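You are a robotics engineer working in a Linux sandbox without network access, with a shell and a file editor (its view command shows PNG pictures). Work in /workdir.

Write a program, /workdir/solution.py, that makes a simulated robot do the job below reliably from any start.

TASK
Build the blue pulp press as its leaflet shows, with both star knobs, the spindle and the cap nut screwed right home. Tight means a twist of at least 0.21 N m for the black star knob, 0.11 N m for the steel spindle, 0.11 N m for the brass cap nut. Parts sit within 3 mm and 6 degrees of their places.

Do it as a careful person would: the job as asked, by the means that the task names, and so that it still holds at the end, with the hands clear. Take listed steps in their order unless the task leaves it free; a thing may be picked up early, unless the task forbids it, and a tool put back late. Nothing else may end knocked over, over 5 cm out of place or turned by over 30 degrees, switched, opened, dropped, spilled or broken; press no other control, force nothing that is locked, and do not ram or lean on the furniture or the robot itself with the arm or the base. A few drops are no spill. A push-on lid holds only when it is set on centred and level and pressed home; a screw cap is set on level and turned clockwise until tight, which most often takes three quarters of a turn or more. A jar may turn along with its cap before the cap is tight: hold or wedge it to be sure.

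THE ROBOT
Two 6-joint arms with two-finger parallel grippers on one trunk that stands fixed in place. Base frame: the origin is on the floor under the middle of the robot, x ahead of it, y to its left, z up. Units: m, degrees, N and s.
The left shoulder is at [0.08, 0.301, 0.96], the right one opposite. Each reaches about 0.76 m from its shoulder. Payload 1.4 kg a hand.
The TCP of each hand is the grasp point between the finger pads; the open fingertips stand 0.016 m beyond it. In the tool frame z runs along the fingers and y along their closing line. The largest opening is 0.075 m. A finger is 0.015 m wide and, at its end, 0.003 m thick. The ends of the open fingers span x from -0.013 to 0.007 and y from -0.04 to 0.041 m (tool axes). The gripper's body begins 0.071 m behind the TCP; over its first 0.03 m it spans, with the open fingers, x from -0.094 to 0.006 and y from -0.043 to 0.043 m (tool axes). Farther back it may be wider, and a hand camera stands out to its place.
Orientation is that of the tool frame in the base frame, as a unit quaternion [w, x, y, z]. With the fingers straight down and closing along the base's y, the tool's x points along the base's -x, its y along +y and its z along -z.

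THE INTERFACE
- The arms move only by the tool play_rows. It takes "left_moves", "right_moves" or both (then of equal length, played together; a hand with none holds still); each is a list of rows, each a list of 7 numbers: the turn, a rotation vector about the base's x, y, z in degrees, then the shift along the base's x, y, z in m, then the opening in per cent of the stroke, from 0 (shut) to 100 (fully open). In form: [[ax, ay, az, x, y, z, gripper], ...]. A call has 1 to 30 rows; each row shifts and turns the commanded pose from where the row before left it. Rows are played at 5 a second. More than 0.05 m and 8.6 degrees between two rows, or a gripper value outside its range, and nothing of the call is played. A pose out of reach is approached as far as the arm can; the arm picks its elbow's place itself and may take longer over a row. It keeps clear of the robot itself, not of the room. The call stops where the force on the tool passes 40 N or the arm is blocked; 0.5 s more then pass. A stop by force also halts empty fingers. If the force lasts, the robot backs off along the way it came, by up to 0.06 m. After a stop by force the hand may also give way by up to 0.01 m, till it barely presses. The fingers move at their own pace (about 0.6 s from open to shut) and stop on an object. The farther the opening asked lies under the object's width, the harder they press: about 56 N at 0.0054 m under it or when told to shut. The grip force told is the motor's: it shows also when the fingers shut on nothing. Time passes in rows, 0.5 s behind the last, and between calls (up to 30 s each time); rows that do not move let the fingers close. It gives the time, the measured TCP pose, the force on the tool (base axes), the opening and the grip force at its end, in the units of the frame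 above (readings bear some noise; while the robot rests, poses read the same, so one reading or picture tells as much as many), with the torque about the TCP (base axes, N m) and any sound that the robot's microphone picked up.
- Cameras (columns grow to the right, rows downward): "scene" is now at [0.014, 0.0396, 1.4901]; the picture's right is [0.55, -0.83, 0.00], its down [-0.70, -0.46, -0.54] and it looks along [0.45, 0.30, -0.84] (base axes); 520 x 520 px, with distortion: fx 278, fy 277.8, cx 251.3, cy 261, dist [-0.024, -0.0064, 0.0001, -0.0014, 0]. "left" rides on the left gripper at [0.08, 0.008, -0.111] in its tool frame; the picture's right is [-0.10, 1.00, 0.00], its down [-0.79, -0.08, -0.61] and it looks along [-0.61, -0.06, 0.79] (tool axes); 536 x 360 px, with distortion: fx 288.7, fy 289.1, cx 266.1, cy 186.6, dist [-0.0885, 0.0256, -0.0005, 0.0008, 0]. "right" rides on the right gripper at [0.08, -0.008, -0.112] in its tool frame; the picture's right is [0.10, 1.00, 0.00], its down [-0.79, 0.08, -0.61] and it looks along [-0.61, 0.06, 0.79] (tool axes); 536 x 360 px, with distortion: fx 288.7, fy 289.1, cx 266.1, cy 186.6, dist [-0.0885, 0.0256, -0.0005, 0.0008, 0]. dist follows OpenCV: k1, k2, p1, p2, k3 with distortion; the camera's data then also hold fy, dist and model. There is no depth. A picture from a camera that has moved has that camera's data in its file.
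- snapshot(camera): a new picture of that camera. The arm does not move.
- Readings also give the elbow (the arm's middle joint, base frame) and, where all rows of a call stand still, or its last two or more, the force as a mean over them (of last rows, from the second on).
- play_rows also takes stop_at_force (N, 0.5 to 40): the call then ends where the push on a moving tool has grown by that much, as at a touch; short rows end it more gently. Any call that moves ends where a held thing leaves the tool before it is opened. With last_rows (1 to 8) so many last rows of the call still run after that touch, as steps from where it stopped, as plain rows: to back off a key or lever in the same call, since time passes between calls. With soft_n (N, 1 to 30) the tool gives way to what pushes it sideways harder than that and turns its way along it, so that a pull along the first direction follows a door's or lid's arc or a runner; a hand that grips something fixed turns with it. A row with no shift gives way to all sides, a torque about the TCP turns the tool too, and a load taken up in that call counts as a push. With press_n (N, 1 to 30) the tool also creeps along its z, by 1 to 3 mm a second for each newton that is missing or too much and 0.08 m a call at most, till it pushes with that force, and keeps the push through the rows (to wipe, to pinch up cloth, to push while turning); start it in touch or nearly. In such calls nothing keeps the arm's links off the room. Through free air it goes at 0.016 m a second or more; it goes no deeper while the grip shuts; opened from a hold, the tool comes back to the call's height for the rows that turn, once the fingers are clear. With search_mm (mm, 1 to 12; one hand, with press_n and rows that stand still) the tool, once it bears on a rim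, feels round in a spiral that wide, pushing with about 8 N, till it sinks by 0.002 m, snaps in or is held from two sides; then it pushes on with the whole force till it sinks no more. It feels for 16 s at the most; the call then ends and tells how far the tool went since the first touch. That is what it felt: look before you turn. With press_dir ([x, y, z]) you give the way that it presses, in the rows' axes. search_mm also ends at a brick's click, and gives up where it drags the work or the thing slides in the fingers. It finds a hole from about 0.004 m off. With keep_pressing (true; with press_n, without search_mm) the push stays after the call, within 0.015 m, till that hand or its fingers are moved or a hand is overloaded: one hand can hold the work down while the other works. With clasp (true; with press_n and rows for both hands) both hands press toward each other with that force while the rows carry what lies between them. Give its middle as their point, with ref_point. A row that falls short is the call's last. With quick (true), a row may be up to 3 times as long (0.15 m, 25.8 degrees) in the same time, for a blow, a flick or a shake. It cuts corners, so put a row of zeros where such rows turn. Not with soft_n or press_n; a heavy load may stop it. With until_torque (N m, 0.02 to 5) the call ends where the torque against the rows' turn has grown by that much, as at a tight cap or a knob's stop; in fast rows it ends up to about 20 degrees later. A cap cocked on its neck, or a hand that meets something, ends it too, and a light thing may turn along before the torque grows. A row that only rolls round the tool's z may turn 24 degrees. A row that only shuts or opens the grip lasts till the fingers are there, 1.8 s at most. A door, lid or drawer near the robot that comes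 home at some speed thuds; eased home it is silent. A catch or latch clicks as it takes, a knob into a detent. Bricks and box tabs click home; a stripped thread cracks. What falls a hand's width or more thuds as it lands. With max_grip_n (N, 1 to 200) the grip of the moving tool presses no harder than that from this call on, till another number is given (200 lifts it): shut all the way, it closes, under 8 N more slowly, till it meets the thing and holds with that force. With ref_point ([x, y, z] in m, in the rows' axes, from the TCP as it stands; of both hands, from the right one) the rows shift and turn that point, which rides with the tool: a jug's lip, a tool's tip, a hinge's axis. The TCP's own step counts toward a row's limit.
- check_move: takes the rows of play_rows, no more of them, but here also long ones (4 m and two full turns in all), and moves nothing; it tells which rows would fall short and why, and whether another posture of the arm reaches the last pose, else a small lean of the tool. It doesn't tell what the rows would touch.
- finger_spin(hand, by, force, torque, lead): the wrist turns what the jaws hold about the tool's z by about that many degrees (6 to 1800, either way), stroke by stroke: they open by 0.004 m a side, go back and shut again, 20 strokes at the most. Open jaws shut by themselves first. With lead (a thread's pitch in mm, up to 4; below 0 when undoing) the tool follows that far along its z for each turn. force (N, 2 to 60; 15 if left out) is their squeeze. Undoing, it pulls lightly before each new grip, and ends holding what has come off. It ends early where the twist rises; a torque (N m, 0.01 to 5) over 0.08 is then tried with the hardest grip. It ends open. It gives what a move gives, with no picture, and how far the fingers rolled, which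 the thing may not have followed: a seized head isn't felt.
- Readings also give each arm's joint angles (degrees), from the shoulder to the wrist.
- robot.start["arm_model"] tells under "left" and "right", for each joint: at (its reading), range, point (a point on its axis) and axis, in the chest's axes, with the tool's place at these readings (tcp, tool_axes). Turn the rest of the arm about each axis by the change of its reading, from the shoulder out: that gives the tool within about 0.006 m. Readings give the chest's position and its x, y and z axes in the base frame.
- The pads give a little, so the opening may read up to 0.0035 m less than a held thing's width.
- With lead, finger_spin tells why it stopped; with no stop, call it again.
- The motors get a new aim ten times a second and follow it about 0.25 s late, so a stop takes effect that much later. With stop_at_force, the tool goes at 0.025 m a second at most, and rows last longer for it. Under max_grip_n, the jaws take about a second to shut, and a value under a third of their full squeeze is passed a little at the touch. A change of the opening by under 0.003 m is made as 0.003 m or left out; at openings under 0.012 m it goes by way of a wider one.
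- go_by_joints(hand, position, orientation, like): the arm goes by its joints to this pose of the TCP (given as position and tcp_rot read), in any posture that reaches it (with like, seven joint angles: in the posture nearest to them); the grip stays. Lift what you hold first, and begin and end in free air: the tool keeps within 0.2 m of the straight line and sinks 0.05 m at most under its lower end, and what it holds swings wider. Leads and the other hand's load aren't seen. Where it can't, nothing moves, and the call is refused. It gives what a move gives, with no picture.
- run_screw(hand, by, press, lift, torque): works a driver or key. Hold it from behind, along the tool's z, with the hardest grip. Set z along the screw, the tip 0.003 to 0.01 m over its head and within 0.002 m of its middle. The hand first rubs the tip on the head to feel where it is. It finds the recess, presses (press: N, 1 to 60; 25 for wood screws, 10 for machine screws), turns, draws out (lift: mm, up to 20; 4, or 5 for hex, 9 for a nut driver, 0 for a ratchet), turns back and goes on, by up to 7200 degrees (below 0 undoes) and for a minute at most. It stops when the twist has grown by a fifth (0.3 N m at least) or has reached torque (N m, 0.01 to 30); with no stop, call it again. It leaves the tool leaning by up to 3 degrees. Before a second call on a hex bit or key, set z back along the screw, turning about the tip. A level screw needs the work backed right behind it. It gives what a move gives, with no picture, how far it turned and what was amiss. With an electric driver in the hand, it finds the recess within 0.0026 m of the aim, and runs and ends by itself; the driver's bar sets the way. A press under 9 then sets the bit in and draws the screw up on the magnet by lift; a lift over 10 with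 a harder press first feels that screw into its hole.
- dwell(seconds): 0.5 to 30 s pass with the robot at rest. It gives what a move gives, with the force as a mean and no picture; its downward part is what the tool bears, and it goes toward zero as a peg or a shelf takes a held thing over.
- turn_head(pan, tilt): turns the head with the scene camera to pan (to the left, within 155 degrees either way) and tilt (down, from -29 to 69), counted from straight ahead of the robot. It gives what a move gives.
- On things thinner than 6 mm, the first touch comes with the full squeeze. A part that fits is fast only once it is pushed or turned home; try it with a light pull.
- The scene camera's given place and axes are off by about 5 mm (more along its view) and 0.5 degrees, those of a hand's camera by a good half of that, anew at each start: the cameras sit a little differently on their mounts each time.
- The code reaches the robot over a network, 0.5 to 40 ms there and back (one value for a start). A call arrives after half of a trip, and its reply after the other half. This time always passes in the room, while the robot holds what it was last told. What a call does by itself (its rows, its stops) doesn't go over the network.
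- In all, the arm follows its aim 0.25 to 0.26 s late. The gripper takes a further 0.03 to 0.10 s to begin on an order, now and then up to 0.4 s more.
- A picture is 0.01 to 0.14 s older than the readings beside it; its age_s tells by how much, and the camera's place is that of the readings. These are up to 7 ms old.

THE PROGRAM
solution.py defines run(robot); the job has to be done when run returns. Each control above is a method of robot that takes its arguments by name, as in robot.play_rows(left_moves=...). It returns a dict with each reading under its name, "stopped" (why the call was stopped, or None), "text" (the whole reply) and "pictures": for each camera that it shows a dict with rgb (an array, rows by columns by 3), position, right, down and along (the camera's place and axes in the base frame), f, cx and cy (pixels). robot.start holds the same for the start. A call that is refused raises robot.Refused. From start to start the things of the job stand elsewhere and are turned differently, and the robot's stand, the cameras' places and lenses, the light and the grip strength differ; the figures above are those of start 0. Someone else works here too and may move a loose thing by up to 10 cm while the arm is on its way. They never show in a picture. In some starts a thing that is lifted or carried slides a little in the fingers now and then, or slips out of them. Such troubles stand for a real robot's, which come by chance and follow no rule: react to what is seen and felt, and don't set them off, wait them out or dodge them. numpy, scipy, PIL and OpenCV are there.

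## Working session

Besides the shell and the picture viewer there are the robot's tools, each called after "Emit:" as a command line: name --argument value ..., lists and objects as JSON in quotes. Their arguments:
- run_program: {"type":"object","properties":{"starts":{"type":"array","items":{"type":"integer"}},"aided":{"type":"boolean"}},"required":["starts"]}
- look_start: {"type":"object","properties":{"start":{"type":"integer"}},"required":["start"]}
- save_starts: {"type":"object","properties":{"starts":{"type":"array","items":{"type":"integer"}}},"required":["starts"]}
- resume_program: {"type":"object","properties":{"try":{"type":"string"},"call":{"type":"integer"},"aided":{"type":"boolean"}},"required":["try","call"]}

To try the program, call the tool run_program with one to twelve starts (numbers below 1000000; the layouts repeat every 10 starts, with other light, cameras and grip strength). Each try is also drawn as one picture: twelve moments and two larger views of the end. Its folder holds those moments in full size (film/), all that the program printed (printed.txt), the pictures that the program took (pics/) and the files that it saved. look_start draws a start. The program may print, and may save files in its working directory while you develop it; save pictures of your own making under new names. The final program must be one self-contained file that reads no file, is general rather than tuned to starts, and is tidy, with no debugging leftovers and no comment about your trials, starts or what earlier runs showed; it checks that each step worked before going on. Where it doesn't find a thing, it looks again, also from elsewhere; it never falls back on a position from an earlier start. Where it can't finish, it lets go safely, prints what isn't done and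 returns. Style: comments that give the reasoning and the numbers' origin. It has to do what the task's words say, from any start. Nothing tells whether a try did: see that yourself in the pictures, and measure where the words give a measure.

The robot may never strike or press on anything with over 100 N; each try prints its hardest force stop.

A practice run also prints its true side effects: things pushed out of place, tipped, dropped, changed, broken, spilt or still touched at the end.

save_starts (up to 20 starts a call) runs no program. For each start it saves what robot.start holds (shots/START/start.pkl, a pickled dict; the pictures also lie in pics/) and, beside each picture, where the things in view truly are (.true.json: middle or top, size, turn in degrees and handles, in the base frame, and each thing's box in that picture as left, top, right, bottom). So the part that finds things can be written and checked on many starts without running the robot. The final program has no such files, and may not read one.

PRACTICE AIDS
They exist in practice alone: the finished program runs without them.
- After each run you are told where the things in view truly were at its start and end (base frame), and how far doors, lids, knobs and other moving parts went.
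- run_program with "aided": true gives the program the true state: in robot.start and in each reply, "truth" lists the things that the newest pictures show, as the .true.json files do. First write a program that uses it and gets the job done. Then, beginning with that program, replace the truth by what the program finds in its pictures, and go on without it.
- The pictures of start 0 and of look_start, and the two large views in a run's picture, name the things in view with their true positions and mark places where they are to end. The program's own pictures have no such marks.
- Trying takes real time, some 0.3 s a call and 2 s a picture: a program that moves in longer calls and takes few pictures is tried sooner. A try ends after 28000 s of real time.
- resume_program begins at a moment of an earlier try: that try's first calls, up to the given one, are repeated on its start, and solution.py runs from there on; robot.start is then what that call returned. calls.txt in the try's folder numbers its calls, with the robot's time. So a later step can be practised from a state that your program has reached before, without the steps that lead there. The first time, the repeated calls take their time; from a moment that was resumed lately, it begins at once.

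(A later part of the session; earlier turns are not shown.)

```bash
cd /workdir && cat src/80_handling.py
```

```text
# ------------------------------------------------------------------- taking and setting down

FAIR = np.array([2.5, 2.5, 3, 1.2 * MM, 1.2 * MM, 3 * MM])      # near enough for open fingers
CAUGHT = 0.014      # friction leaves a hand 10 mm off at worst; with more, it leans on something
WOBBLE = spread((1.5, 1.5, 3), (1.5, 1.5, 2))   # of a part that has been let go on the press
SPUN = dict(knob=10, dish=3, yoke=1)    # degrees by which a part's turn may be misjudged


def height(thing, seat):
    return carried(inverse(seat.T), thing.T[:3, 3])[2]


def near_seat(thing, seat):
    return norm(gap(thing.T, seat.T)[3:5]) < 0.02


def spin_of(thing, T):
    """Degrees by which a thing is turned about its axis from the pose T."""
    return bearing((inverse(T) @ thing.T)[:3, 0])


def upright(thing, seat, rise):
    """The pose so high over a seat in which a part is turned as it is now."""
    return seat.T @ shift(z=rise) @ turn("z", spin_of(thing, seat.T))


def slack(part):
    """How well a part is lined up before it goes in. The yoke's eyes are 75 mm from its
    middle, so that 0.4 degrees of turn use up half of their play."""
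    twist = {0: 8, 1: 2, 2: 0.4}[part.turns]
    return np.array([2, 2, twist, 0.45 * part.play * MM, 0.45 * part.play * MM, 2.5 * MM])


class Handling(Planner):

    carry = None        # the one that was begun last

    def press(self):
        return [t for t in self.things if self.base in t.chain()]

    def find_spin(self, views, thing):
        if thing.name in SPUN:
            hunt(views, [thing], self.things, thing,
                 twist_grid((turning(thing.T[:3, 2], SPUN[thing.name] / 2), 7)))

    def eye_on(self, arm, thing, reach):
        """Finds, in a new picture, where a thing and its neighbours are from the hand."""
        view, lying = self.look(arm), thing.name == "spindle" and not thing.parent
        near = [t for t in self.things if norm(t.T[:3, 3] - thing.T[:3, 3]) < 0.2 + t.shape.radius
                and t is not arm.held and (t.parent or t.name not in ("leaflet", "spindle"))]
        hunt([view], near if lying else self.press() if thing.parent else [thing],
             self.things, arm.hand,
             twist_grid(*[(sliding(axis, 1.5), reach) for axis in view.camera.T[:3, :2].T]))
        freedom = {t: spread((0, 0, 1), (2, 2, 0)) for t in near if t not in self.press()}
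        freedom[arm.hand] = spread(0.4, 3)
        freedom[thing] = spread((0, 0, 5), (0.15, 0.15, 2) if thing.parent else (3, 3, 0))
        self.find_spin([view], thing)
        found = fit([view], near, self.things, freedom, (6, 6, 4, 4, 3, 2, 2))[0]
        arm.believe()
        others = [t for t in self.things if t is not thing]
        shown = view.shows(carried(thing.T, thing.shape.skin), others).mean()
        if lying:
            merit, seen = self.match_spindle([view], spot_under(thing, self.table),
                                             4 + 2 * reach, thing.T[:3, 2])
            self.note("lying", view, [seen], merit, shown, gap(thing.T, seen.T))
            there = merit > 4 and seen.T[:3, 2] @ thing.T[:3, 2] > 0.9
            if there and shown > 0.4:
                thing.T = seen.T @ turn("z", spin_of(thing, seen.T))    # its roll doesn't show
        else:
            self.note("eye", view, [t for t in near if t is not thing] + [thing], found[thing], shown)
            there = found[thing] > (0.25 if thing.parent else 0.3)
        # Of a part that is largely hidden, one picture proves nothing.
        if not there and shown > (0.7 if lying else 0.3):
            raise Lost(thing, f"the {thing.name} is not where it was")

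    def surround(self, arm, thing, grasp, spin, spare):
        """Brings the open fingers down round a thing, along the plane of their pads."""
        planned = thing.T

        def tool(rise):
            # A round part is taken from the planned side, however the pictures find it turned.
            turned = 0 if PARTS[thing.name].turns else spin_of(thing, planned)
            return raised(thing.T @ grasp.tool(spin - turned), rise)

        def column(rises):
            Q = arm.joints(np.array([tool(rise) for rise in rises]))
            return Q, self.clearance(arm, Q, finger_balls(arm.asked), [thing]) / MM

        clear = max(top(thing) - carried(tool(0), PINCH)[2] + 0.018, 0.02)   # tips over its top
        self.park(self.other(arm))
        arm.asked = grasp.gape(spare)
        rises = np.arange(clear + 0.03, 0.019, -0.01)
        hovers, room = column(rises)
        margin = np.minimum(np.minimum(arm.leeway(hovers), room / 2), 3)
        highest = np.minimum.accumulate(margin[::-1])[::-1].round().argmax()
        clear = min(clear, rises[highest])
        enough = min(column(np.linspace(0, clear, 6))[1].min(), 8) - 3.5
        self.travel(arm, hovers[highest])
        self.eye_on(arm, thing, 6)
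        if column(np.linspace(0, clear, 6))[1].min() < enough:
            raise Mishap(f"there is less room round the {thing.name} than it seemed")
        arm.move(arm.line(tool(clear)), 0.5)
        self.eye_on(arm, thing, 2)
        arm.trim(tool(clear), FAIR * [1, 1, 1, 1.5, 1.5, 2], PINCH, 5)
        arm.move(arm.line(tool(2 * MM)), 0.25)
        blocked = norm(gap(arm.hand.T, tool(2 * MM))[3:]) > CAUGHT
        if blocked or arm.trim(tool(0.5 * MM), np.r_[FAIR[:5], 1.2 * MM], PINCH, 6) > 4:
            raise Mishap(f"the fingers don't get round the {thing.name}")

    def rake(self, thing, pull):
        """Draws a part nearer. The hook may be aimed up to 6 mm under the table, so as to
        slide on it for sure; at full stretch the soft arm makes 1 N of that."""
        arm, hoe, start, end = pull
        self.park(self.other(arm))
        self.draw_back()
        if hoe:
            self.take(hoe)
        else:
            arm.grip(0)
            arm.play([], 3)
        tip = carried(hoe.thing.local, FOOT) if hoe else TIP[:3, 3]
        clear = top(thing) - self.table + 0.016
        tool = lambda hook, rise=0: shift(*thing.T[:3, 3] + rise * UP) @ hook @ shift(*-tip)
        self.travel(arm, arm.joints(tool(start, clear)))
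        for reach in (6, 2):
            self.eye_on(arm, thing, reach)
            if arm.leeway(arm.joints(np.array([tool(start), tool(start, clear)]))).min() < 0:
                raise Mishap(f"the {thing.name} lies farther off than it seemed")
            arm.trim(tool(start, clear), FAIR, tip, 5)
        arm.move(arm.line(tool(start, 0.014)), 0.2)
        arm.trim(tool(start, 0.014), FAIR, tip, 4)
        arm.sink(carried(arm.hand.T, tip)[2] - carried(tool(start), tip)[2], tip)
        self.note("hooked", gap(arm.hand.T @ shift(*tip), tool(start) @ shift(*tip)))
        twist = gap(start, end)
        stroke = nudged(start, np.outer(np.linspace(0.1, 1, 10), twist))
        arm.move(arm.joints(tool(stroke)), 0.2, free=False)
        self.note("raked", gap(arm.hand.T @ shift(*tip), tool(end) @ shift(*tip)))
        drawn = twist[3:] * [1, 1, 0]
        thing.T = shift(*drawn) @ thing.T
        self.missing.add(thing)
        arm.move(arm.line(shift(*-4 * MM * unit(drawn)) @ arm.hand.T), 0.2, free=False)
        arm.rise(clear + 0.02)
        if hoe:
            self.check_hold(arm)
            self.set_down(hoe)
        self.find_again(thing)
        self.missing.discard(thing)

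    def take(self, carry):
        self.carry = carry
        thing, arm, grasp = carry[:3]
        rise, spare = headroom(thing, thing.parent)
        self.surround(arm, thing, grasp, carry.spin, spare)
        arm.grip(0, PARTS[thing.name].squeeze)
        self.note("grip", gap(thing.T @ grasp.tool(carry.spin), arm.hand.T), arm.opening)
        if abs(arm.opening - (grasp.width - MM)) > 4 * MM:
            raise Lost(thing, f"the fingers missed the {thing.name}")
        thing.attach(arm.hand)
        arm.held, arm.gripped = thing, arm.opening
        # The pads have centred it and set it square to themselves.
        planned, y = inverse(grasp.tool(carry.spin)), np.array([0, 1, 0])
        pivot = shift(*carried(inverse(planned), PINCH))
        off, axis = gap(planned @ pivot, thing.local @ pivot), planned[:3, 2] * (1 - y)
        off = np.r_[off[:3] * y + (off[:3] @ axis) * axis, off[3:] * (1 - y)]
        thing.local = nudged(planned @ pivot, off) @ inverse(pivot)
        arm.rise(rise, 0.4)
        self.check_hold(arm)

    def slip(self, arm, mm, degrees):
        """The freedom of a part between the pads: it may slide along them and swing about
        the closing line."""
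        thing, (x, y, z) = arm.held, arm.hand.T[:3, :3].T
        pinch = carried(arm.hand.T, PINCH) - thing.T[:3, 3]
        return np.array([sliding(x, mm), sliding(z, mm), turning(y, degrees, pinch),
                         sliding(y, 1 if thing.name == "knob" else 0.4), turning(x, 0.3, pinch),
                         turning(z, 0.3, pinch),
                         turning(thing.T[:3, 2], SPUN.get(thing.name, 0))]).T

    def check_hold(self, arm):
        """Measures how the part lies in the fingers; it may have slid or turned there. The
        farther a fit strays from what was known, the more edges it has to gain."""
        thing, view = arm.held, self.look(arm)
        if arm.opening < arm.gripped / 2:
            raise Mishap(f"the {thing.name} has slipped out")
        A, known, fits = self.slip(arm, 1, 1.5).T, thing.local, []
        for reach, handicap in ((0, 0), (3, 0.03), (9, 0.12)):
            thing.local = known
            if reach and thing.name in SPUN:
                hunt([view], [thing], [thing], thing, twist_grid(
                    (A[6] / 2, {"yoke": 30}.get(thing.name, 7)), (2 * A[0], 2)))
            if reach:
                hunt([view], [thing], [thing], thing, twist_grid(*[(a, reach) for a in A[:3]]))
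            found = fit([view], [thing], [thing], {thing: self.slip(arm, 1.5, 2)},
                        (6, 4, 4, 3, 2, 2))[0]
            fits.append((found[thing] - handicap, thing.local))
        found, thing.local = max(fits, key=lambda option: option[0])
        self.note("hold", view, thing, [f for f, _ in fits], gap(known, thing.local))
        if found < 0.23:
            raise Mishap(f"the {thing.name} is not seen in the hand")

    def post_watcher(self, arm, point):
        """A hand's camera looks along its fingers and can't tell depth; so the other hand
        watches from the side, and from a new place each time. Returns the arms with a view."""
        watcher, thing = self.other(arm), arm.held
        watcher.asked = WIDEST
        Q, cameras = self.vantages(watcher, point, 0.15, 0.36, 30000)
        eyes, own = cameras[:, :3, 3], carried(arm.hand.T, arm.mount[:3, 3]) - point
        skin = carried(thing.T, thing.shape.skin)
        P = np.r_[skin[::1 + len(skin) // 20], point + Tube.ring(0.02, 0)[0][::6]]
        hands, balls = self.in_the_way(watcher)
        known = [t for t in self.things if t is not thing] + [hands[1 + self.arms.index(arm)]]
        merit = self.share_in_view(watcher, cameras, P) ** 2 / norm(eyes - point)
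        merit *= 0.1 + np.abs(np.sin(np.radians(bearing(eyes - point) - bearing(own))))
        merit *= np.minimum(norm(eyes - carried(watcher.hand.T, watcher.mount[:3, 3])), 0.12)
        best = np.argsort(-merit)[:60]
        merit = [merit[k] * in_sight(P, eyes[k], known, balls).mean() ** 2 for k in best]
        for k in best[np.argsort(merit)[::-1][:3]]:
            if self.travel(watcher, Q[k], insist=False):
                return [arm, watcher]
        return [arm]

    def sight_press(self, arms, thing, freedom, reach):
        """Fits the hands and one part against the press, in new pictures. Returns the shares
        of the edges found of the press and of that part."""
        views = [self.look(arm) for arm in arms]
        press = [t for t in self.press() if t is not thing]
        for view in views if reach else ():
            hunt([view], press, self.things, view.camera.parent, twist_grid(
                *[(sliding(axis, 1.2), reach) for axis in view.camera.T[:3, :2].T]))
        free = {arm.hand: spread(0.4, 3) if reach else spread(0.2, 1.5) for arm in arms}
        free.update({t: spread((0, 0, 0.3), (0.3, 0.3, 0.3)) for t in press if t is not self.base})
        free[thing] = freedom
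        found, in_view, _ = fit(views, press + [thing], self.things, free, (6, 6, 4, 4, 3, 3, 2, 2))
        if thing is arms[0].held and len(arms) > 1:
            # Along the holder's line of sight the fit may have caught on the wrong edges.
            first, hand = {frame: frame.local for frame in free}, arms[0].hand
            depth = unit((thing.T[:3, 3] - views[0].eye) * [1, 1, 0])
            hunt(views[1:], [thing], self.things, hand, twist_grid(
                (sliding(depth, 0.6), 12), (sliding(UP, 0.8), 4), (turning(hand.T[:3, 1], 1), 3)))
            second = fit(views, press + [thing], self.things, free, (4, 4, 3, 3, 2, 2))
            if second[0][thing] > found[thing]:
                found, in_view, _ = second
            else:
                for frame, local in first.items():
                    frame.local = local
        for arm in arms:
            arm.believe()
        of_press = np.average([found[t] for t in press], weights=[in_view[t] for t in press])
        self.note("sight", views, press + [thing], (of_press, found[thing]))
        return of_press, found[thing]

    def sight_hold(self, arms, reach=0):
        thing = arms[0].held
        of_press, of_part = self.sight_press(arms, thing, self.slip(arms[0], 1.5, 2), reach)
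        if of_press < 0.35:
            raise Lost(self.base, "the press is not where it was")
        if of_part < 0.35:
            self.check_hold(arms[0])

    def placing(self, carry, place):
        """The tool's pose that has the held part so high over a place, as it now lies in the
        fingers."""
        thing, turns = carry.arm.held, PARTS[carry.arm.held.name].turns
        turned = bearing((carry.grasp.tool(carry.spin_there) @ thing.local)[:3, 0])
        turned -= wrapped(turned, 360 / turns) if turns else 0
        return lambda rise: shift(z=rise) @ place.T @ turn("z", turned) @ inverse(thing.local)

    def set_down(self, carry):
        """Puts the held part on the table, aiming 5 mm under it to be sure of the touch."""
        arm, tool = carry.arm, self.placing(carry, Frame(carry.stop))
        self.travel(arm, arm.joints(tool(0.04)))
        arm.move(arm.line(tool(0.008)), 0.3)
        arm.trim(tool(0.008), FAIR * [1, 1, 3, 3, 3, 1], PINCH, 4)
        arm.sink(0.013, PINCH)
        thing = self.release(arm, None, 0.04)
        thing.T = carry.stop @ turn("z", spin_of(thing, carry.stop))

    def enter(self, arm, tool, seat):
        """Lines the held part up over its place and lowers it till its host guides it.
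        Returns the arms that have a view of it."""
        thing = arm.held
        part, hover = PARTS[thing.name], 4 * MM
        entry, free = part.entry * MM, (part.entry - part.thread) * MM
        plunge, enough = min(free + MM, 7 * MM), min(free - 1.5 * MM, 3.5 * MM)

        def poised():
            q = arm.joints(shift(*aside) @ tool(entry))
            return arm.pose(arm.sunk(q, -hover, thing.local[:3, 3]))

        # Should the pictures mislead, later tries are made farther, nearer and to the sides.
        for tried, (far, left) in enumerate([(0, 0), (0, 0), (1, 0), (0, 0), (-1, 0), (0, 1),
                                             (0, -1), (2, 0), (-2, 0)]):
            if tried % 2 == 0:
                self.check_hold(arm)
            if tried in (0, 3):
                arms = self.post_watcher(arm, carried(seat.T, [0, 0, entry]))
                self.sight_hold(arms, 6)
            heading = turn("z", bearing(arm.hand.T[:3, 2]))
            aside = carried(heading, [far, left, 0]) * part.play * MM
            for _ in range(3):
                if norm(gap(arm.hand.T, poised())[3:]) > 4 * MM:
                    arm.move([arm.joints(poised())], 0.15)
                arm.trim(poised(), slack(part), thing.local[:3, 3])
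                self.sight_hold(arms)
                miss = gap(thing.T, poised() @ thing.local)
                self.note("miss", miss)
                if np.abs(miss / slack(part)).max() < 1.4:
                    break
            over = height(thing, seat) - entry
            arm.sink(over + plunge, thing.local[:3, 3])
            self.note("depth", entry - height(thing, seat), gap(thing.T, seat.T))
            if MM < entry - height(thing, seat) < enough:
                # It is past the rim, but the shoulder's arc has it rubbing on one side.
                arm.move(arm.line(shift(*aside) @ tool(entry - plunge - MM)), 0.1, free=False)
                self.note("depth", entry - height(thing, seat), gap(thing.T, seat.T))
            depth = entry - height(thing, seat)
            if depth > enough:
                return arms
            arm.move([arm.sunk(arm.q, -hover - depth - 2 * MM, thing.local[:3, 3])],
                     0.15, free=False)
        raise Mishap(f"the {thing.name} won't go in")

    def insert(self, carry, seat):
        arm, thing = carry.arm, carry.arm.held
        part, tool = PARTS[thing.name], self.placing(carry, seat)
        entry, rest = part.entry * MM, part.thread * MM
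        self.travel(arm, arm.joints(tool(entry + 0.03)))
        arm.move(arm.line(tool(entry + 0.014)), 0.3)
        arms = self.enter(arm, tool, seat)
        if height(thing, seat) > rest + 4 * MM:
            arm.move(arm.line(tool(rest + 2 * MM)), 0.2, free=False)
        # Its guide leaves it some play, and the plays of a stack add up: so centre it.
        centred = tool(height(thing, seat))
        arm.trim(centred, FAIR * [1, 1, 1, 0.7, 0.7, 1], thing.local[:3, 3], 4)
        arm.sink(max(height(thing, seat) - rest, 0) + 2 * MM, thing.local[:3, 3])
        self.note("seat", gap(thing.T, seat.T))
        self.release(arm, self.base, np.clip(entry + 0.03, 0.04, 0.07))
        self.check_seat(arms, thing, seat, rest)

    def sits(self, thing, seat, rise):
        """Whether a part is in its seat, or as much over it as its thread may hold it up. At
        first only three quarters of the task's 3 mm and 6 degrees will do."""
        off, turns = gap(seat.T, thing.T)[3:] / MM, PARTS[thing.name].turns
        twist = wrapped(spin_of(thing, seat.T), 360 / turns) if turns else 0
        aloft = off[2] - np.clip(off[2], 0, (rise / MM + 3) * (rise > 0))
        worst = max(norm(off[:2]) / 3, abs(aloft) / 2.7, lean(thing.T) / 5.4, abs(twist) / 6)
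        return worst < min(0.75 + 0.1 * self.setbacks, 1)

    def check_seat(self, arms, thing, seat, rise):
        """Makes sure that a part is where it was put, `rise` over its seat."""
        thing.T = upright(thing, seat, rise)
        found = self.sight_press(arms, thing, WOBBLE, 2)[1]
        self.note("set", thing.name, gap(seat.T @ shift(z=rise), thing.T)[3:] * 1e3, lean(thing.T), spin_of(thing, seat.T), found)
        if found < 0.36:
            raise Lost(thing, f"the {thing.name} is not seen in its place")
        if not self.sits(thing, seat, rise):
            raise Mishap(f"the {thing.name} sits askew")
        self.settle(thing, seat, rise)

    def settle(self, thing, seat, rise):
        """A part that rests in its seat is level; the pictures only place it within its play."""
        aside = gap(seat.T, thing.T)[3:5]
        thing.T = shift(*aside) @ upright(thing, seat, height(thing, seat) if rise else 0)

    def find_at_seat(self, thing, seat):
        """A part that was lost over its seat may well have slid down its guide. If so, about
        half of its edges or more show there; if not, a third at the most."""
        part, point, fits = PARTS[thing.name], seat.T[:3, 3], []
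        rises = [*np.arange(part.thread, -1, -2.5) * MM,
                 np.clip(height(thing, seat), 0, part.entry * MM)]
        poses = [upright(thing, seat, rise) for rise in rises]
        thing.attach(self.base)
        thing.T = poses[0]
        with self.wary_of(thing):
            views = [self.glance(point, 0.07)]
            views.append(self.glance(point, 0.07, views))
        for T in poses:
            thing.T = T
            self.find_spin(views, thing)
            found, in_view, _ = fit(views, [thing], self.things, {thing: WOBBLE}, (4, 3, 2, 2))
            fits.append((found[thing] * (in_view[thing] > 15), thing.T))
        found, thing.T = max(fits, key=lambda option: option[0])
        self.note("at seat", views, [thing], [f for f, _ in fits], gap(seat.T, thing.T))
        return found > 0.42

    def release(self, arm, parent, rise):
        arm.relax()
        thing, arm.held = arm.held, None
        thing.attach(parent)
        arm.grip(arm.opening + 0.01)
        arm.rise(rise)
        return thing
```

```bash
cd /workdir && cat src/75_planning.py src/85_screwing.py
```

```text
# -------------------------------------------------------------------- choosing the grasps
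# The press stands too far off for fingers that point straight down. So the hand is tilted
# about its closing line: the pads stay upright, and a part stays as level as it was taken.

PINCH = np.array([0, 0, 8 * MM])    # where the pads hold a part, in the tool's frame
TIP = shift(z=0.016)                # the fingers' ends
FOOT = np.array([0, 0, 10 * MM])    # where a pillar meets a part that it is to draw along
SHAFT = 9.8 * MM                    # of the spindle, between its collar and its tip
SPINS = np.arange(0.0, 360, 7.5)


class Grasp(NamedTuple):
    unspun: np.ndarray      # the tool's pose in the part's frame
    width: float
    worth: float = 1        # less for those that are only a makeshift

    def tool(self, spin):
        return turn("z", spin) @ self.unspun

    def gape(self, spare):
        return min(self.width + (spare / 2 if self.width == SHAFT else spare), WIDEST)


@functools.cache
def grasps(name):
    """All ways to hold a part, and a table over them and the spins about the part's axis
    of how good they are: 0 where the hand would meet the part short of its pads."""
    part, pinch = PARTS[name], shift(*-PINCH)
    tilted = turn("y", -np.arange(-180, 180, 5)) @ DOWN
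    found = [Grasp(at(z=part.pinch) @ T @ pinch, part.width * MM) for T in tilted]
    if name in TUMBLES:
        # Once it has fallen over, the table may leave room for the very fingertips only.
        found += [Grasp(at(z=part.pinch - 5) @ T @ at(z=-12), part.width * MM, 0.4) for T in tilted]
    if name == "spindle":
        # Where it lies across the reach, the fingertips take its collar by the two faces.
        found += [Grasp(at(16, z=44) @ turn("y", -90) @ turn("z", roll) @ pinch, 15.5 * MM, 0.9)
                  for roll in (90, -90)]
        # Its shaft may be within reach where the collar is not.
        found += [Grasp(at(z=66.5) @ turn("y", -tilt) @ DOWN @ at(z=-11), SHAFT, 0.5)
                  for tilt in range(-70, -15, 5)]
    good = np.zeros((len(found), len(SPINS)))
    for row, grasp in zip(good, found):
        balls = np.r_[finger_balls(grasp.width + 4 * MM), body_balls(1)[3]]
        P = carried(grasp.tool(SPINS), balls[:, :3]).reshape(-1, 3)
        clear = SHAPES[name].distance(P).reshape(len(SPINS), -1) > balls[:, 3]
        row[:] = grasp.worth * clear.all(1)
    return found, good


class Carry(NamedTuple):
    """One pick and place: the spins are about the part's axis, at its start and its goal."""
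    thing: Thing
    arm: Arm
    grasp: Grasp
    spin: float
    spin_there: float
    origin: np.ndarray      # where the part is taken from
    stop: np.ndarray        # a resting place on the way, or None for the part's seat


class Pull(NamedTuple):
    """A stroke that draws a part nearer, with the shut fingertips or with a pillar's foot."""
    arm: Arm
    hoe: Carry              # the pillar's, or None
    start: np.ndarray       # poses of the hook, counted from the part's origin
    end: np.ndarray


class Planner(Survey):

    setbacks = 0        # with each one the choice gets more random, so as not to repeat it

    def ease(self, arm, tools, opening, rise, thing):
        """How comfortably an arm reaches tool poses, and those up to `rise` above them: 0 where
        it can't, and 1 with supple joints and 8 mm round the hand."""
        Q = arm.joints(np.array([tools, raised(tools, rise / 2), raised(tools, rise),
                                 shift(z=rise) @ tools]))
        ease = supple(arm, Q).min(0).clip(0, 1)
        for q in Q:
            if ease.any():
                room = self.clearance(arm, q[ease > 0], finger_balls(opening), [thing], alone=True)
                ease[ease > 0] = np.minimum(ease[ease > 0], np.clip((room - MM) / (7 * MM), 0, 1))
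        return ease

    def holds(self, thing, T, rise=0.05, spare=0.018):
        """The ease of a part's grasps at the pose T: a table over arms, grasps and spins."""
        found, good = grasps(thing.name)
        tools = T @ np.array([grasp.tool(SPINS) for grasp in found])
        # A tilt of 25 degrees reaches well and leaves the camera a good view; tilted backwards,
        # it looks straight down and can't tell heights. Pads that lean by over 30 degrees can't
        # get round a lying part, but for a shaft that has room under it.
        good = good * (1 - (155 - lean(tools)) ** 2 / 8000) * (lean(tools) > 105)
        good *= 1 + 0.5 * np.minimum(tools[..., 2, 0], 0)
        good *= np.abs(tools[..., 2, 1]) < [[0.8 * (lean(T) > 45) if g.width == SHAFT else 0.5]
                                            for g in found]
        table = np.zeros((len(self.arms),) + good.shape)
        for ease, arm in zip(table, self.arms):
            for gape in {grasp.gape(spare) for grasp in found}:
                chosen = (good > 0) & np.array([[grasp.gape(spare) == gape] for grasp in found])
                ease[chosen] = good[chosen] * self.ease(arm, tools[chosen], gape, rise, thing)
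        chance = min(0.25 * self.setbacks, 0.8)
        return table * self.dice.uniform(1 - chance, 1, table.shape[:2] + (1,))

    def resting_places(self, thing):
        """Poses in which a part could be put down for a new grasp: among the places where
        the parts first lay, the free one that is handiest for each arm, and for both."""
        P = self.bench
        room = np.min([apart(t, P + 5 * MM * UP) for t in self.things if t is not thing], 0)
        room -= thing.shape.radius
        away = np.array([norm((P - shoulder(arm.side))[:, :2]) for arm in self.arms])
        rests, places = [LYING if thing.name == "spindle" else np.eye(4)], []
        if lean(thing.T) > 30 and thing.name in TUMBLES:
            rests.append(resting(thing.name, TUMBLES[thing.name][0]))
        rests = [turn("z", yaw) @ rest for rest in rests
                 for yaw in range(0, 360, 30 if lean(rest) or PARTS[thing.name].turns else 360)]
        for distance in (*away, away.max(0)):
            merit = np.minimum(room, 0.07) - 0.5 * np.abs(distance - 0.35) - 9 * (room < 0.012)
            if merit.max() > -1:
                places += list(shift(*P[merit.argmax()]) @ rests)
        return places

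    def plan(self, thing, seat, begun=None, early=False):
        """The next carry towards a part's seat, or None if no hand gets at the part. It ends
        on the table if it's too `early` for the part, or if it was `begun` and went wrong."""
        part, found = PARTS[thing.name], grasps(thing.name)[0]
        period = len(SPINS) // part.turns if part.turns else 1

        def kept(table):
            # A part keeps its grasp through a carry, but for the spins that look alike.
            return neighbourly(table).reshape(-1, len(SPINS) // period, period)

        def link(a, b):
            return np.sqrt(a.max(1) * b.max(1))

        start = kept(self.holds(thing, thing.T, *headroom(thing, thing.parent)))
        goal, stop = kept(self.holds(thing, seat.T, *headroom(thing, True))), None
        direct = -1 if begun or early else link(start, goal).max()
        if begun:
            held = np.zeros((len(self.arms), len(found), len(SPINS)))
            row = [grasp is begun.grasp for grasp in found]
            held[self.arms.index(begun.arm), row, SPINS == begun.spin] = 1
            start = kept(held)
        if direct < 0.45 and start.any():
            places = self.resting_places(thing) + ([begun.origin] if begun else [])
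            tables = [kept(self.holds(thing, T)) for T in places]
            onward = [link(a, goal).max() for a in tables]
            onward = [max(onward[i], *[0.6 * min(link(a, b).max(), more)
                                       for b, more in zip(tables, onward)])
                      for i, a in enumerate(tables)]
            # A part that is in the hand has to be put down, even where nothing comes of it.
            merit = [0.6 * np.sqrt(link(start, a).max() * (more + 0.01 * bool(begun)))
                     for a, more in zip(tables, onward)]
            self.note("staging", direct, max(merit, default=0), max(onward, default=0))
            if max(merit, default=0) > direct:
                goal, stop = tables[np.argmax(merit)], places[np.argmax(merit)]
        merit = link(start, goal)
        if not merit.any() or (stop is None and direct < 0):
            return None
        row, column = np.unravel_index(merit.argmax(), merit.shape)
        spins = [SPINS[table[row, :, column].argmax() * period + column] for table in (start, goal)]
        self.note("plan", thing.name, merit.max(), row // len(found), row % len(found) * 5 - 180, *spins, stop is None)
        return Carry(thing, self.arms[row // len(found)], found[row % len(found)], *spins,
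                     begun.origin if begun else thing.T, stop)

    def plan_rake(self, thing):
        """The best pull for a part that lies too far off to be pinched, or None. Where the
        fingertips only just get behind it, a pillar in the fingers adds 50 mm to them."""
        arm = min(self.arms, key=lambda a: norm(shoulder(a.side) - thing.T[:3, 3]))
        hoes, best = [], (-np.inf, None)
        for pillar in self.named("pillar"):
            ease = neighbourly(self.holds(pillar, pillar.T)[self.arms.index(arm)])
            row, column = np.unravel_index(ease.argmax(), ease.shape)
            if ease.any() and pillar is not thing and not pillar.parent:
                grasp, spin = grasps("pillar")[0][row], SPINS[column]
                hoes.append((ease.max(), Carry(pillar, arm, grasp, spin, spin, pillar.T, pillar.T)))
        hoes = [None] + [hoe for _, hoe in sorted(hoes, key=lambda option: option[0])[-1:]]
        for (worth, draw), hoe, side in itertools.product(self.draws(thing, arm), hoes, (-1, 1)):
            worth -= 0.1 * bool(hoe)
            if worth + 0.7 > best[0]:
                margin, pull = self.pull(thing, arm, hoe, draw, side)
                if margin > 0 and worth + min(margin, 0.7) > best[0]:
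                    best = worth + min(margin, 0.7), pull
        return best[1]

    def draws(self, thing, arm):
        """Ways in which a part could be drawn over the table, the worthiest first. Each is as
        long as it takes to make the part easy to pinch, if nothing is in the way so far."""
        heading, found = bearing(thing.T[:3, 3] - shoulder(arm.side)), []
        skin = carried(thing.T, thing.shape.skin)
        others = [t for t in self.things if t is not thing]
        for aside in range(-60, 61, 20):
            ways = -np.outer(np.arange(0.02, 0.091, 0.01), turn("z", heading + aside)[:3, 0])
            free = [all(apart(t, skin + way).min() > 0 for t in others) for way in ways]
            ways = ways[np.cumprod(free) > 0][2:]
            if len(ways):
                # The part falls 25 mm short: the hook starts in the air, and the soft arm trails.
                ends = shift(*(ways - 0.025 * unit(ways)).T) @ thing.T
                eased = [self.holds(thing, T).max() for T in ends]
                worth = 2 * np.minimum(eased, 0.4) - 3 * norm(ways) - abs(aside) / 300
                found.append((worth.max(), ways[worth.argmax()]))
        return sorted(found, key=lambda option: -option[0])

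    def pull(self, thing, arm, hoe, draw, side):
        """The best pull along `draw` and the worst of its margins: 0 where it just works, and 1
        with ease. The hand is rolled to one `side`, so that its body stays off the table."""
        centre, spared = spot_under(thing, self.table), [hoe.thing] if hoe else []
        outward = bearing(centre - shoulder(arm.side))
        near = [t for t in self.things
                if t not in spared and apart(t, centre + 5 * MM * UP) < thing.shape.radius + 0.09]
        hook, girth, (tips, shanks) = TIP, 0, np.split(finger_balls(0), [30])
        if hoe:
            held = inverse(hoe.grasp.tool(hoe.spin))
            hook, girth = shift(*carried(held, FOOT)), hoe.grasp.width / 2
            tips = np.concatenate([Tube.ring(girth - 2 * MM, z * MM)[0][::2]
                                   for z in (2, 7, 13, 20, 28)])
            tips = np.c_[carried(held, tips), np.full(len(tips), 2 * MM)]
            shanks = finger_balls(2 * girth)
        P, r = tips[:, :3], tips[:, 3]

        def stages(X, more=0):
            """Tool poses over the start, and at the start, middle and end. The hook is aimed
            `up` mm over the table, which stops it if that is less than 0."""
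            yaw, tilt, roll, along, across, up = X.T
            T = shift(*centre) @ turn("z", bearing(-draw)) @ at(along, across)
            facing = turn("z", outward + yaw) @ turn("y", -tilt) @ DOWN @ turn("z", roll)
            T[:, :3, :3] = facing[:, :3, :3]
            # The hand ends steeper than it began, so that the wrist stays where it is.
            twist = np.r_[-220 * np.cross(UP, draw), draw]
            T = np.array([nudged(T, share * twist) for share in (0, 0, 0.5, 1)]) @ inverse(hook)
            lowest = (carried(T, P)[..., 2] - r).min(-1)
            T[..., 2, 3] += self.table + np.maximum(up + more, 0) * MM - lowest
            T[0, :, 2, 3] += top(thing) - self.table + 0.012
            return T

        def merit(X):
            T = stages(X)
            Q, B = arm.joints(T), carried(T[1], P)
            spare = np.min([apart(t, B + rise * MM * UP) - r
                            for t in near for rise in (5, 11)], (0, 2))
            B = carried(stages(X, 3)[1], P)     # the hand may be this much too high
            # A hook that slopes over a rim meets it later, and draws it along all the same.
            bite = np.max([r - apart(thing, B + ahead * MM * unit(draw))
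                           for ahead in (8, 13, 18)], 0)
            touch = (B[np.arange(len(B)), bite.argmax(1)] - centre) / MM
            room = np.min([self.clearance(arm, q, shanks, spared + [thing], True) for q in Q], 0)
            # The push goes through the part's middle, and so low that nothing topples.
            margins = np.minimum([
                1.3 * supple(arm, Q).min(0), (room / MM - 7) / 8, (spare / MM - 1) / 5,
                (bite.max(1) / MM - 2) / 3, 1.5 - np.abs(np.cross(touch, unit(draw))[:, 2]) / 4,
                (19 - touch[:, 2]) / 5], 1)
            return margins.min(0) + 0.1 * margins.mean(0) - 0.1

        # Random pulls first; then the best are varied, by less and less.
        reach, wide = (thing.shape.radius + girth) / MM + 8, girth / MM + 10
        low, high = np.array([[-50, 25, 57 * side - 58, -reach, -wide, -3],
                              [50, 80, 57 * side + 58, reach, wide, 9]])
        X = self.dice.uniform(low, high, (12000, 6))
        T = stages(X)[:2]
        ends = carried(T[1], hook[:3, 3])
        X = X[(arm.leeway(arm.joints(T)).min(0) > 0) & (apart(thing, ends) > girth + 2 * MM)
              & (apart(thing, ends + 13 * MM * unit(draw)) < girth + 2 * MM)][:600]
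        if len(X) == 0:
            return 0, None
        for scatter in np.geomspace(0.07, 0.01, 14):
            best = X[np.argsort(-merit(X))[:25]]
            varied = self.dice.normal(self.dice.choice(best, 200), scatter * (high - low))
            X = np.r_[best, varied.clip(low, high)]
        path = shift(*-thing.T[:3, 3]) @ at(z=2 * min(X[0, 5], 0)) @ stages(X[:1])[1::2, 0]
        self.note("rake", bool(hoe), merit(X[:1])[0], (draw * 1e3).round().tolist(), X[0].round().tolist())
        return merit(X[:1])[0], Pull(arm, hoe, *(path @ hook))

    def plan_strokes(self, thing, seat):
        """The arm, the grasp and the run of spins that turn a part best. A long stroke saves
        regrips, but its ends must not be awkward."""
        table = self.holds(thing, seat.T, PARTS[thing.name].thread * MM + 0.03, 0.012)
        worst, best = table, (0,)
        for n in range(1, 19):
            worst = np.minimum(worst, np.roll(table, n, -1))
            merit = np.minimum(worst, 0.7) * n / (n + 4) + 0.05 * worst
            if merit.max() > best[0]:
                best = (merit.max(), n, *np.unravel_index(merit.argmax(), merit.shape))
        if not best[0]:
            raise Mishap(f"no hand can turn the {thing.name}")
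        _, n, side, row, first = best
        self.note("strokes", thing.name, best[0], side, row * 5 - 180, SPINS[first], n * 7.5)
        return self.arms[side], grasps(thing.name)[0][row], SPINS[first] - SPINS[:n + 1]


def supple(arm, Q):
    """0 where a joint is at the end of its use, and 1 with 15 degrees to each limit. The elbow
    gets more: near full stretch it opens by a degree for each mm that the goal is off."""
    return np.minimum((arm.leeway(Q) - 2) / 13, (Q[..., 2] - arm.offset[2] - CROOK - 12) / 24)


def headroom(thing, guided):
    """How far a part must be lifted to come free, and how much wider than it the fingers open."""
    return (PARTS[thing.name].entry * MM + 0.03, 0.008) if guided else (0.05, 0.018)


def raised(tool, rise):
    """A tool pose moved up along the plane of its pads."""
    up = UP - tool[..., 2:3, 1] * tool[..., :3, 1]
    return pose(tool[..., :3, :3], tool[..., :3, 3] + rise * up / up[..., 2:])


def apart(thing, P):
    """The distances of points from a thing."""
    return thing.shape.distance(carried(inverse(thing.T), P.reshape(-1, 3))).reshape(P.shape[:-1])


def top(thing):
    return carried(thing.T, thing.shape.skin)[:, 2].max()


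def neighbourly(ease):
    """Prefers the middle of a range of good spins."""
    return np.where(ease > 0, 0.6 * ease + 0.4 * np.mean(
        [np.roll(ease, k, -1) for k in range(-4, 5)], 0), 0)


# ------------------------------------------------------------------------------ screwing
# The tilted hand swings round the part's axis, lets go, swings back and grips again.

LIGHT_GRIP, FIRM_GRIP = 15, 45      # N; the first slips at about 0.2 N m, and so strips no thread
DOWNWARD = np.array([0, 0, 0, 0, 0, -2.0])      # N, to let a thread catch
WRIST_FRICTION = 0.2    # N m: the most that the twist reads while a part turns freely
WIND_UP = 0.045         # N m for each degree that the aim runs ahead of a part that is stuck


class Screwing(Handling):

    def screw(self, thing, seat):
        """Runs a part down in quick, light strokes. Within the pictures' error of its seat,
        or where it stops sinking, it is turned step by step with a firm grip till it's tight."""
        part = PARTS[thing.name]
        pitch, limit = part.pitch * MM, WRIST_FRICTION + 2 * part.tight
        arm, grasp, spins = self.plan_strokes(thing, seat)
        self.surround(arm, thing, grasp, spins[0] - spin_of(thing, seat.T), 0.014)

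        def path(spins, pitch=0):
            axis = pose(seat.T[:3, :3], thing.T[:3, 3])
            return arm.joints(axis @ shift(z=pitch * (spins - spins[0]) / 360) @ grasp.tool(spins))

        def spin():
            middle = spins.mean()
            off = inverse(seat.T) @ arm.hand.T @ inverse(grasp.tool(middle))
            return middle + bearing(off[:3, 0])

        bias, turned, unseen, seen = np.zeros(6), 0, 0, height(thing, seat)
        stalled = resisted = False
        while True:
            if turned > 360 * (part.thread / part.pitch + 4):
                raise Mishap(f"the {thing.name} turns and turns")
            to_go = 360 * (height(thing, seat) - 0.4 * MM) / pitch
            firm = stalled or to_go < 30
            arm.grip(0, FIRM_GRIP if firm else LIGHT_GRIP)
            if abs(arm.opening - part.width * MM) > 5 * MM:
                raise Mishap(f"the fingers missed the {thing.name}")
            start = aim = spin()
            try:
                if not firm:
                    end = max(spins[-1], start - to_go)
                    arm.move(path(np.linspace(start, end, len(spins)), pitch),
                             1.2, False, 2, DOWNWARD)
                while firm and aim > spins[-1] and (arm.twist < limit or aim == start):
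                    aim -= np.clip((limit + 0.05 - max(arm.twist, 0)) / WIND_UP,
                                   2, 4 if resisted else 8)
                    arm.play(arm.aims_along(path(np.array([start, aim]), pitch)[1:], DOWNWARD), 2)
                    self.note("step", start - aim, start - spin(), arm.twist)
                # Tight is what a fresh grip turns no farther than the pads give.
                resisted = arm.twist > (limit if firm else WRIST_FRICTION)
                tight = firm and resisted and start - spin() < 20
            except Halted:
                resisted, tight = True, False       # the part has forced the fingers off it
            angle = start - spin()
            self.note("stroke", firm, resisted, angle, arm.twist, arm.opening, height(thing, seat))
            drop = min(pitch * angle / 360, max(height(thing, seat), 0))
            thing.T = thing.T @ shift(z=-drop) @ turn("z", -angle)
            turned, unseen = turned + max(angle, 30), unseen + max(angle, 30)
            if firm or resisted:
                arm.relax()
            arm.grip(grasp.gape(0.014))
            if not tight:
                Q = path(np.linspace(spin(), spins[0], len(spins)))
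                arm.move(Q + np.outer(np.linspace(0, 1, len(Q)), bias), 1.2, False, 1)
                bias += 0.5 * (Q[-1] - arm.q).clip(-1, 1)
            stalled = firm or resisted
            if resisted or unseen > 300:
                arm.play([], 2)
                thing.T = upright(thing, seat, height(thing, seat))
                self.eye_on(arm, thing, 1)
                self.note("high", gap(seat.T, thing.T))
                sunk, seen = seen - height(thing, seat), height(thing, seat)
                stalled = resisted or (seen < 2 * MM and sunk < 0.4 * pitch * unseen / 360)
                unseen = 0
            if tight:
                break
            ready = arm.pose(path(spins[:1])[0])
            if norm(gap(arm.hand.T, ready)[3:]) > CAUGHT:
                raise Mishap("the fingers have caught on the press")
            if np.abs(gap(arm.hand.T, ready) / FAIR).max() > 2.2:
                arm.trim(ready, FAIR * [1, 1, 2, 1.6, 1.6, 0.6], PINCH, 4)
        arm.rise(top(thing) - carried(arm.hand.T, PINCH)[2] + 0.035)
        self.check_seat([arm], thing, seat, 0)
```

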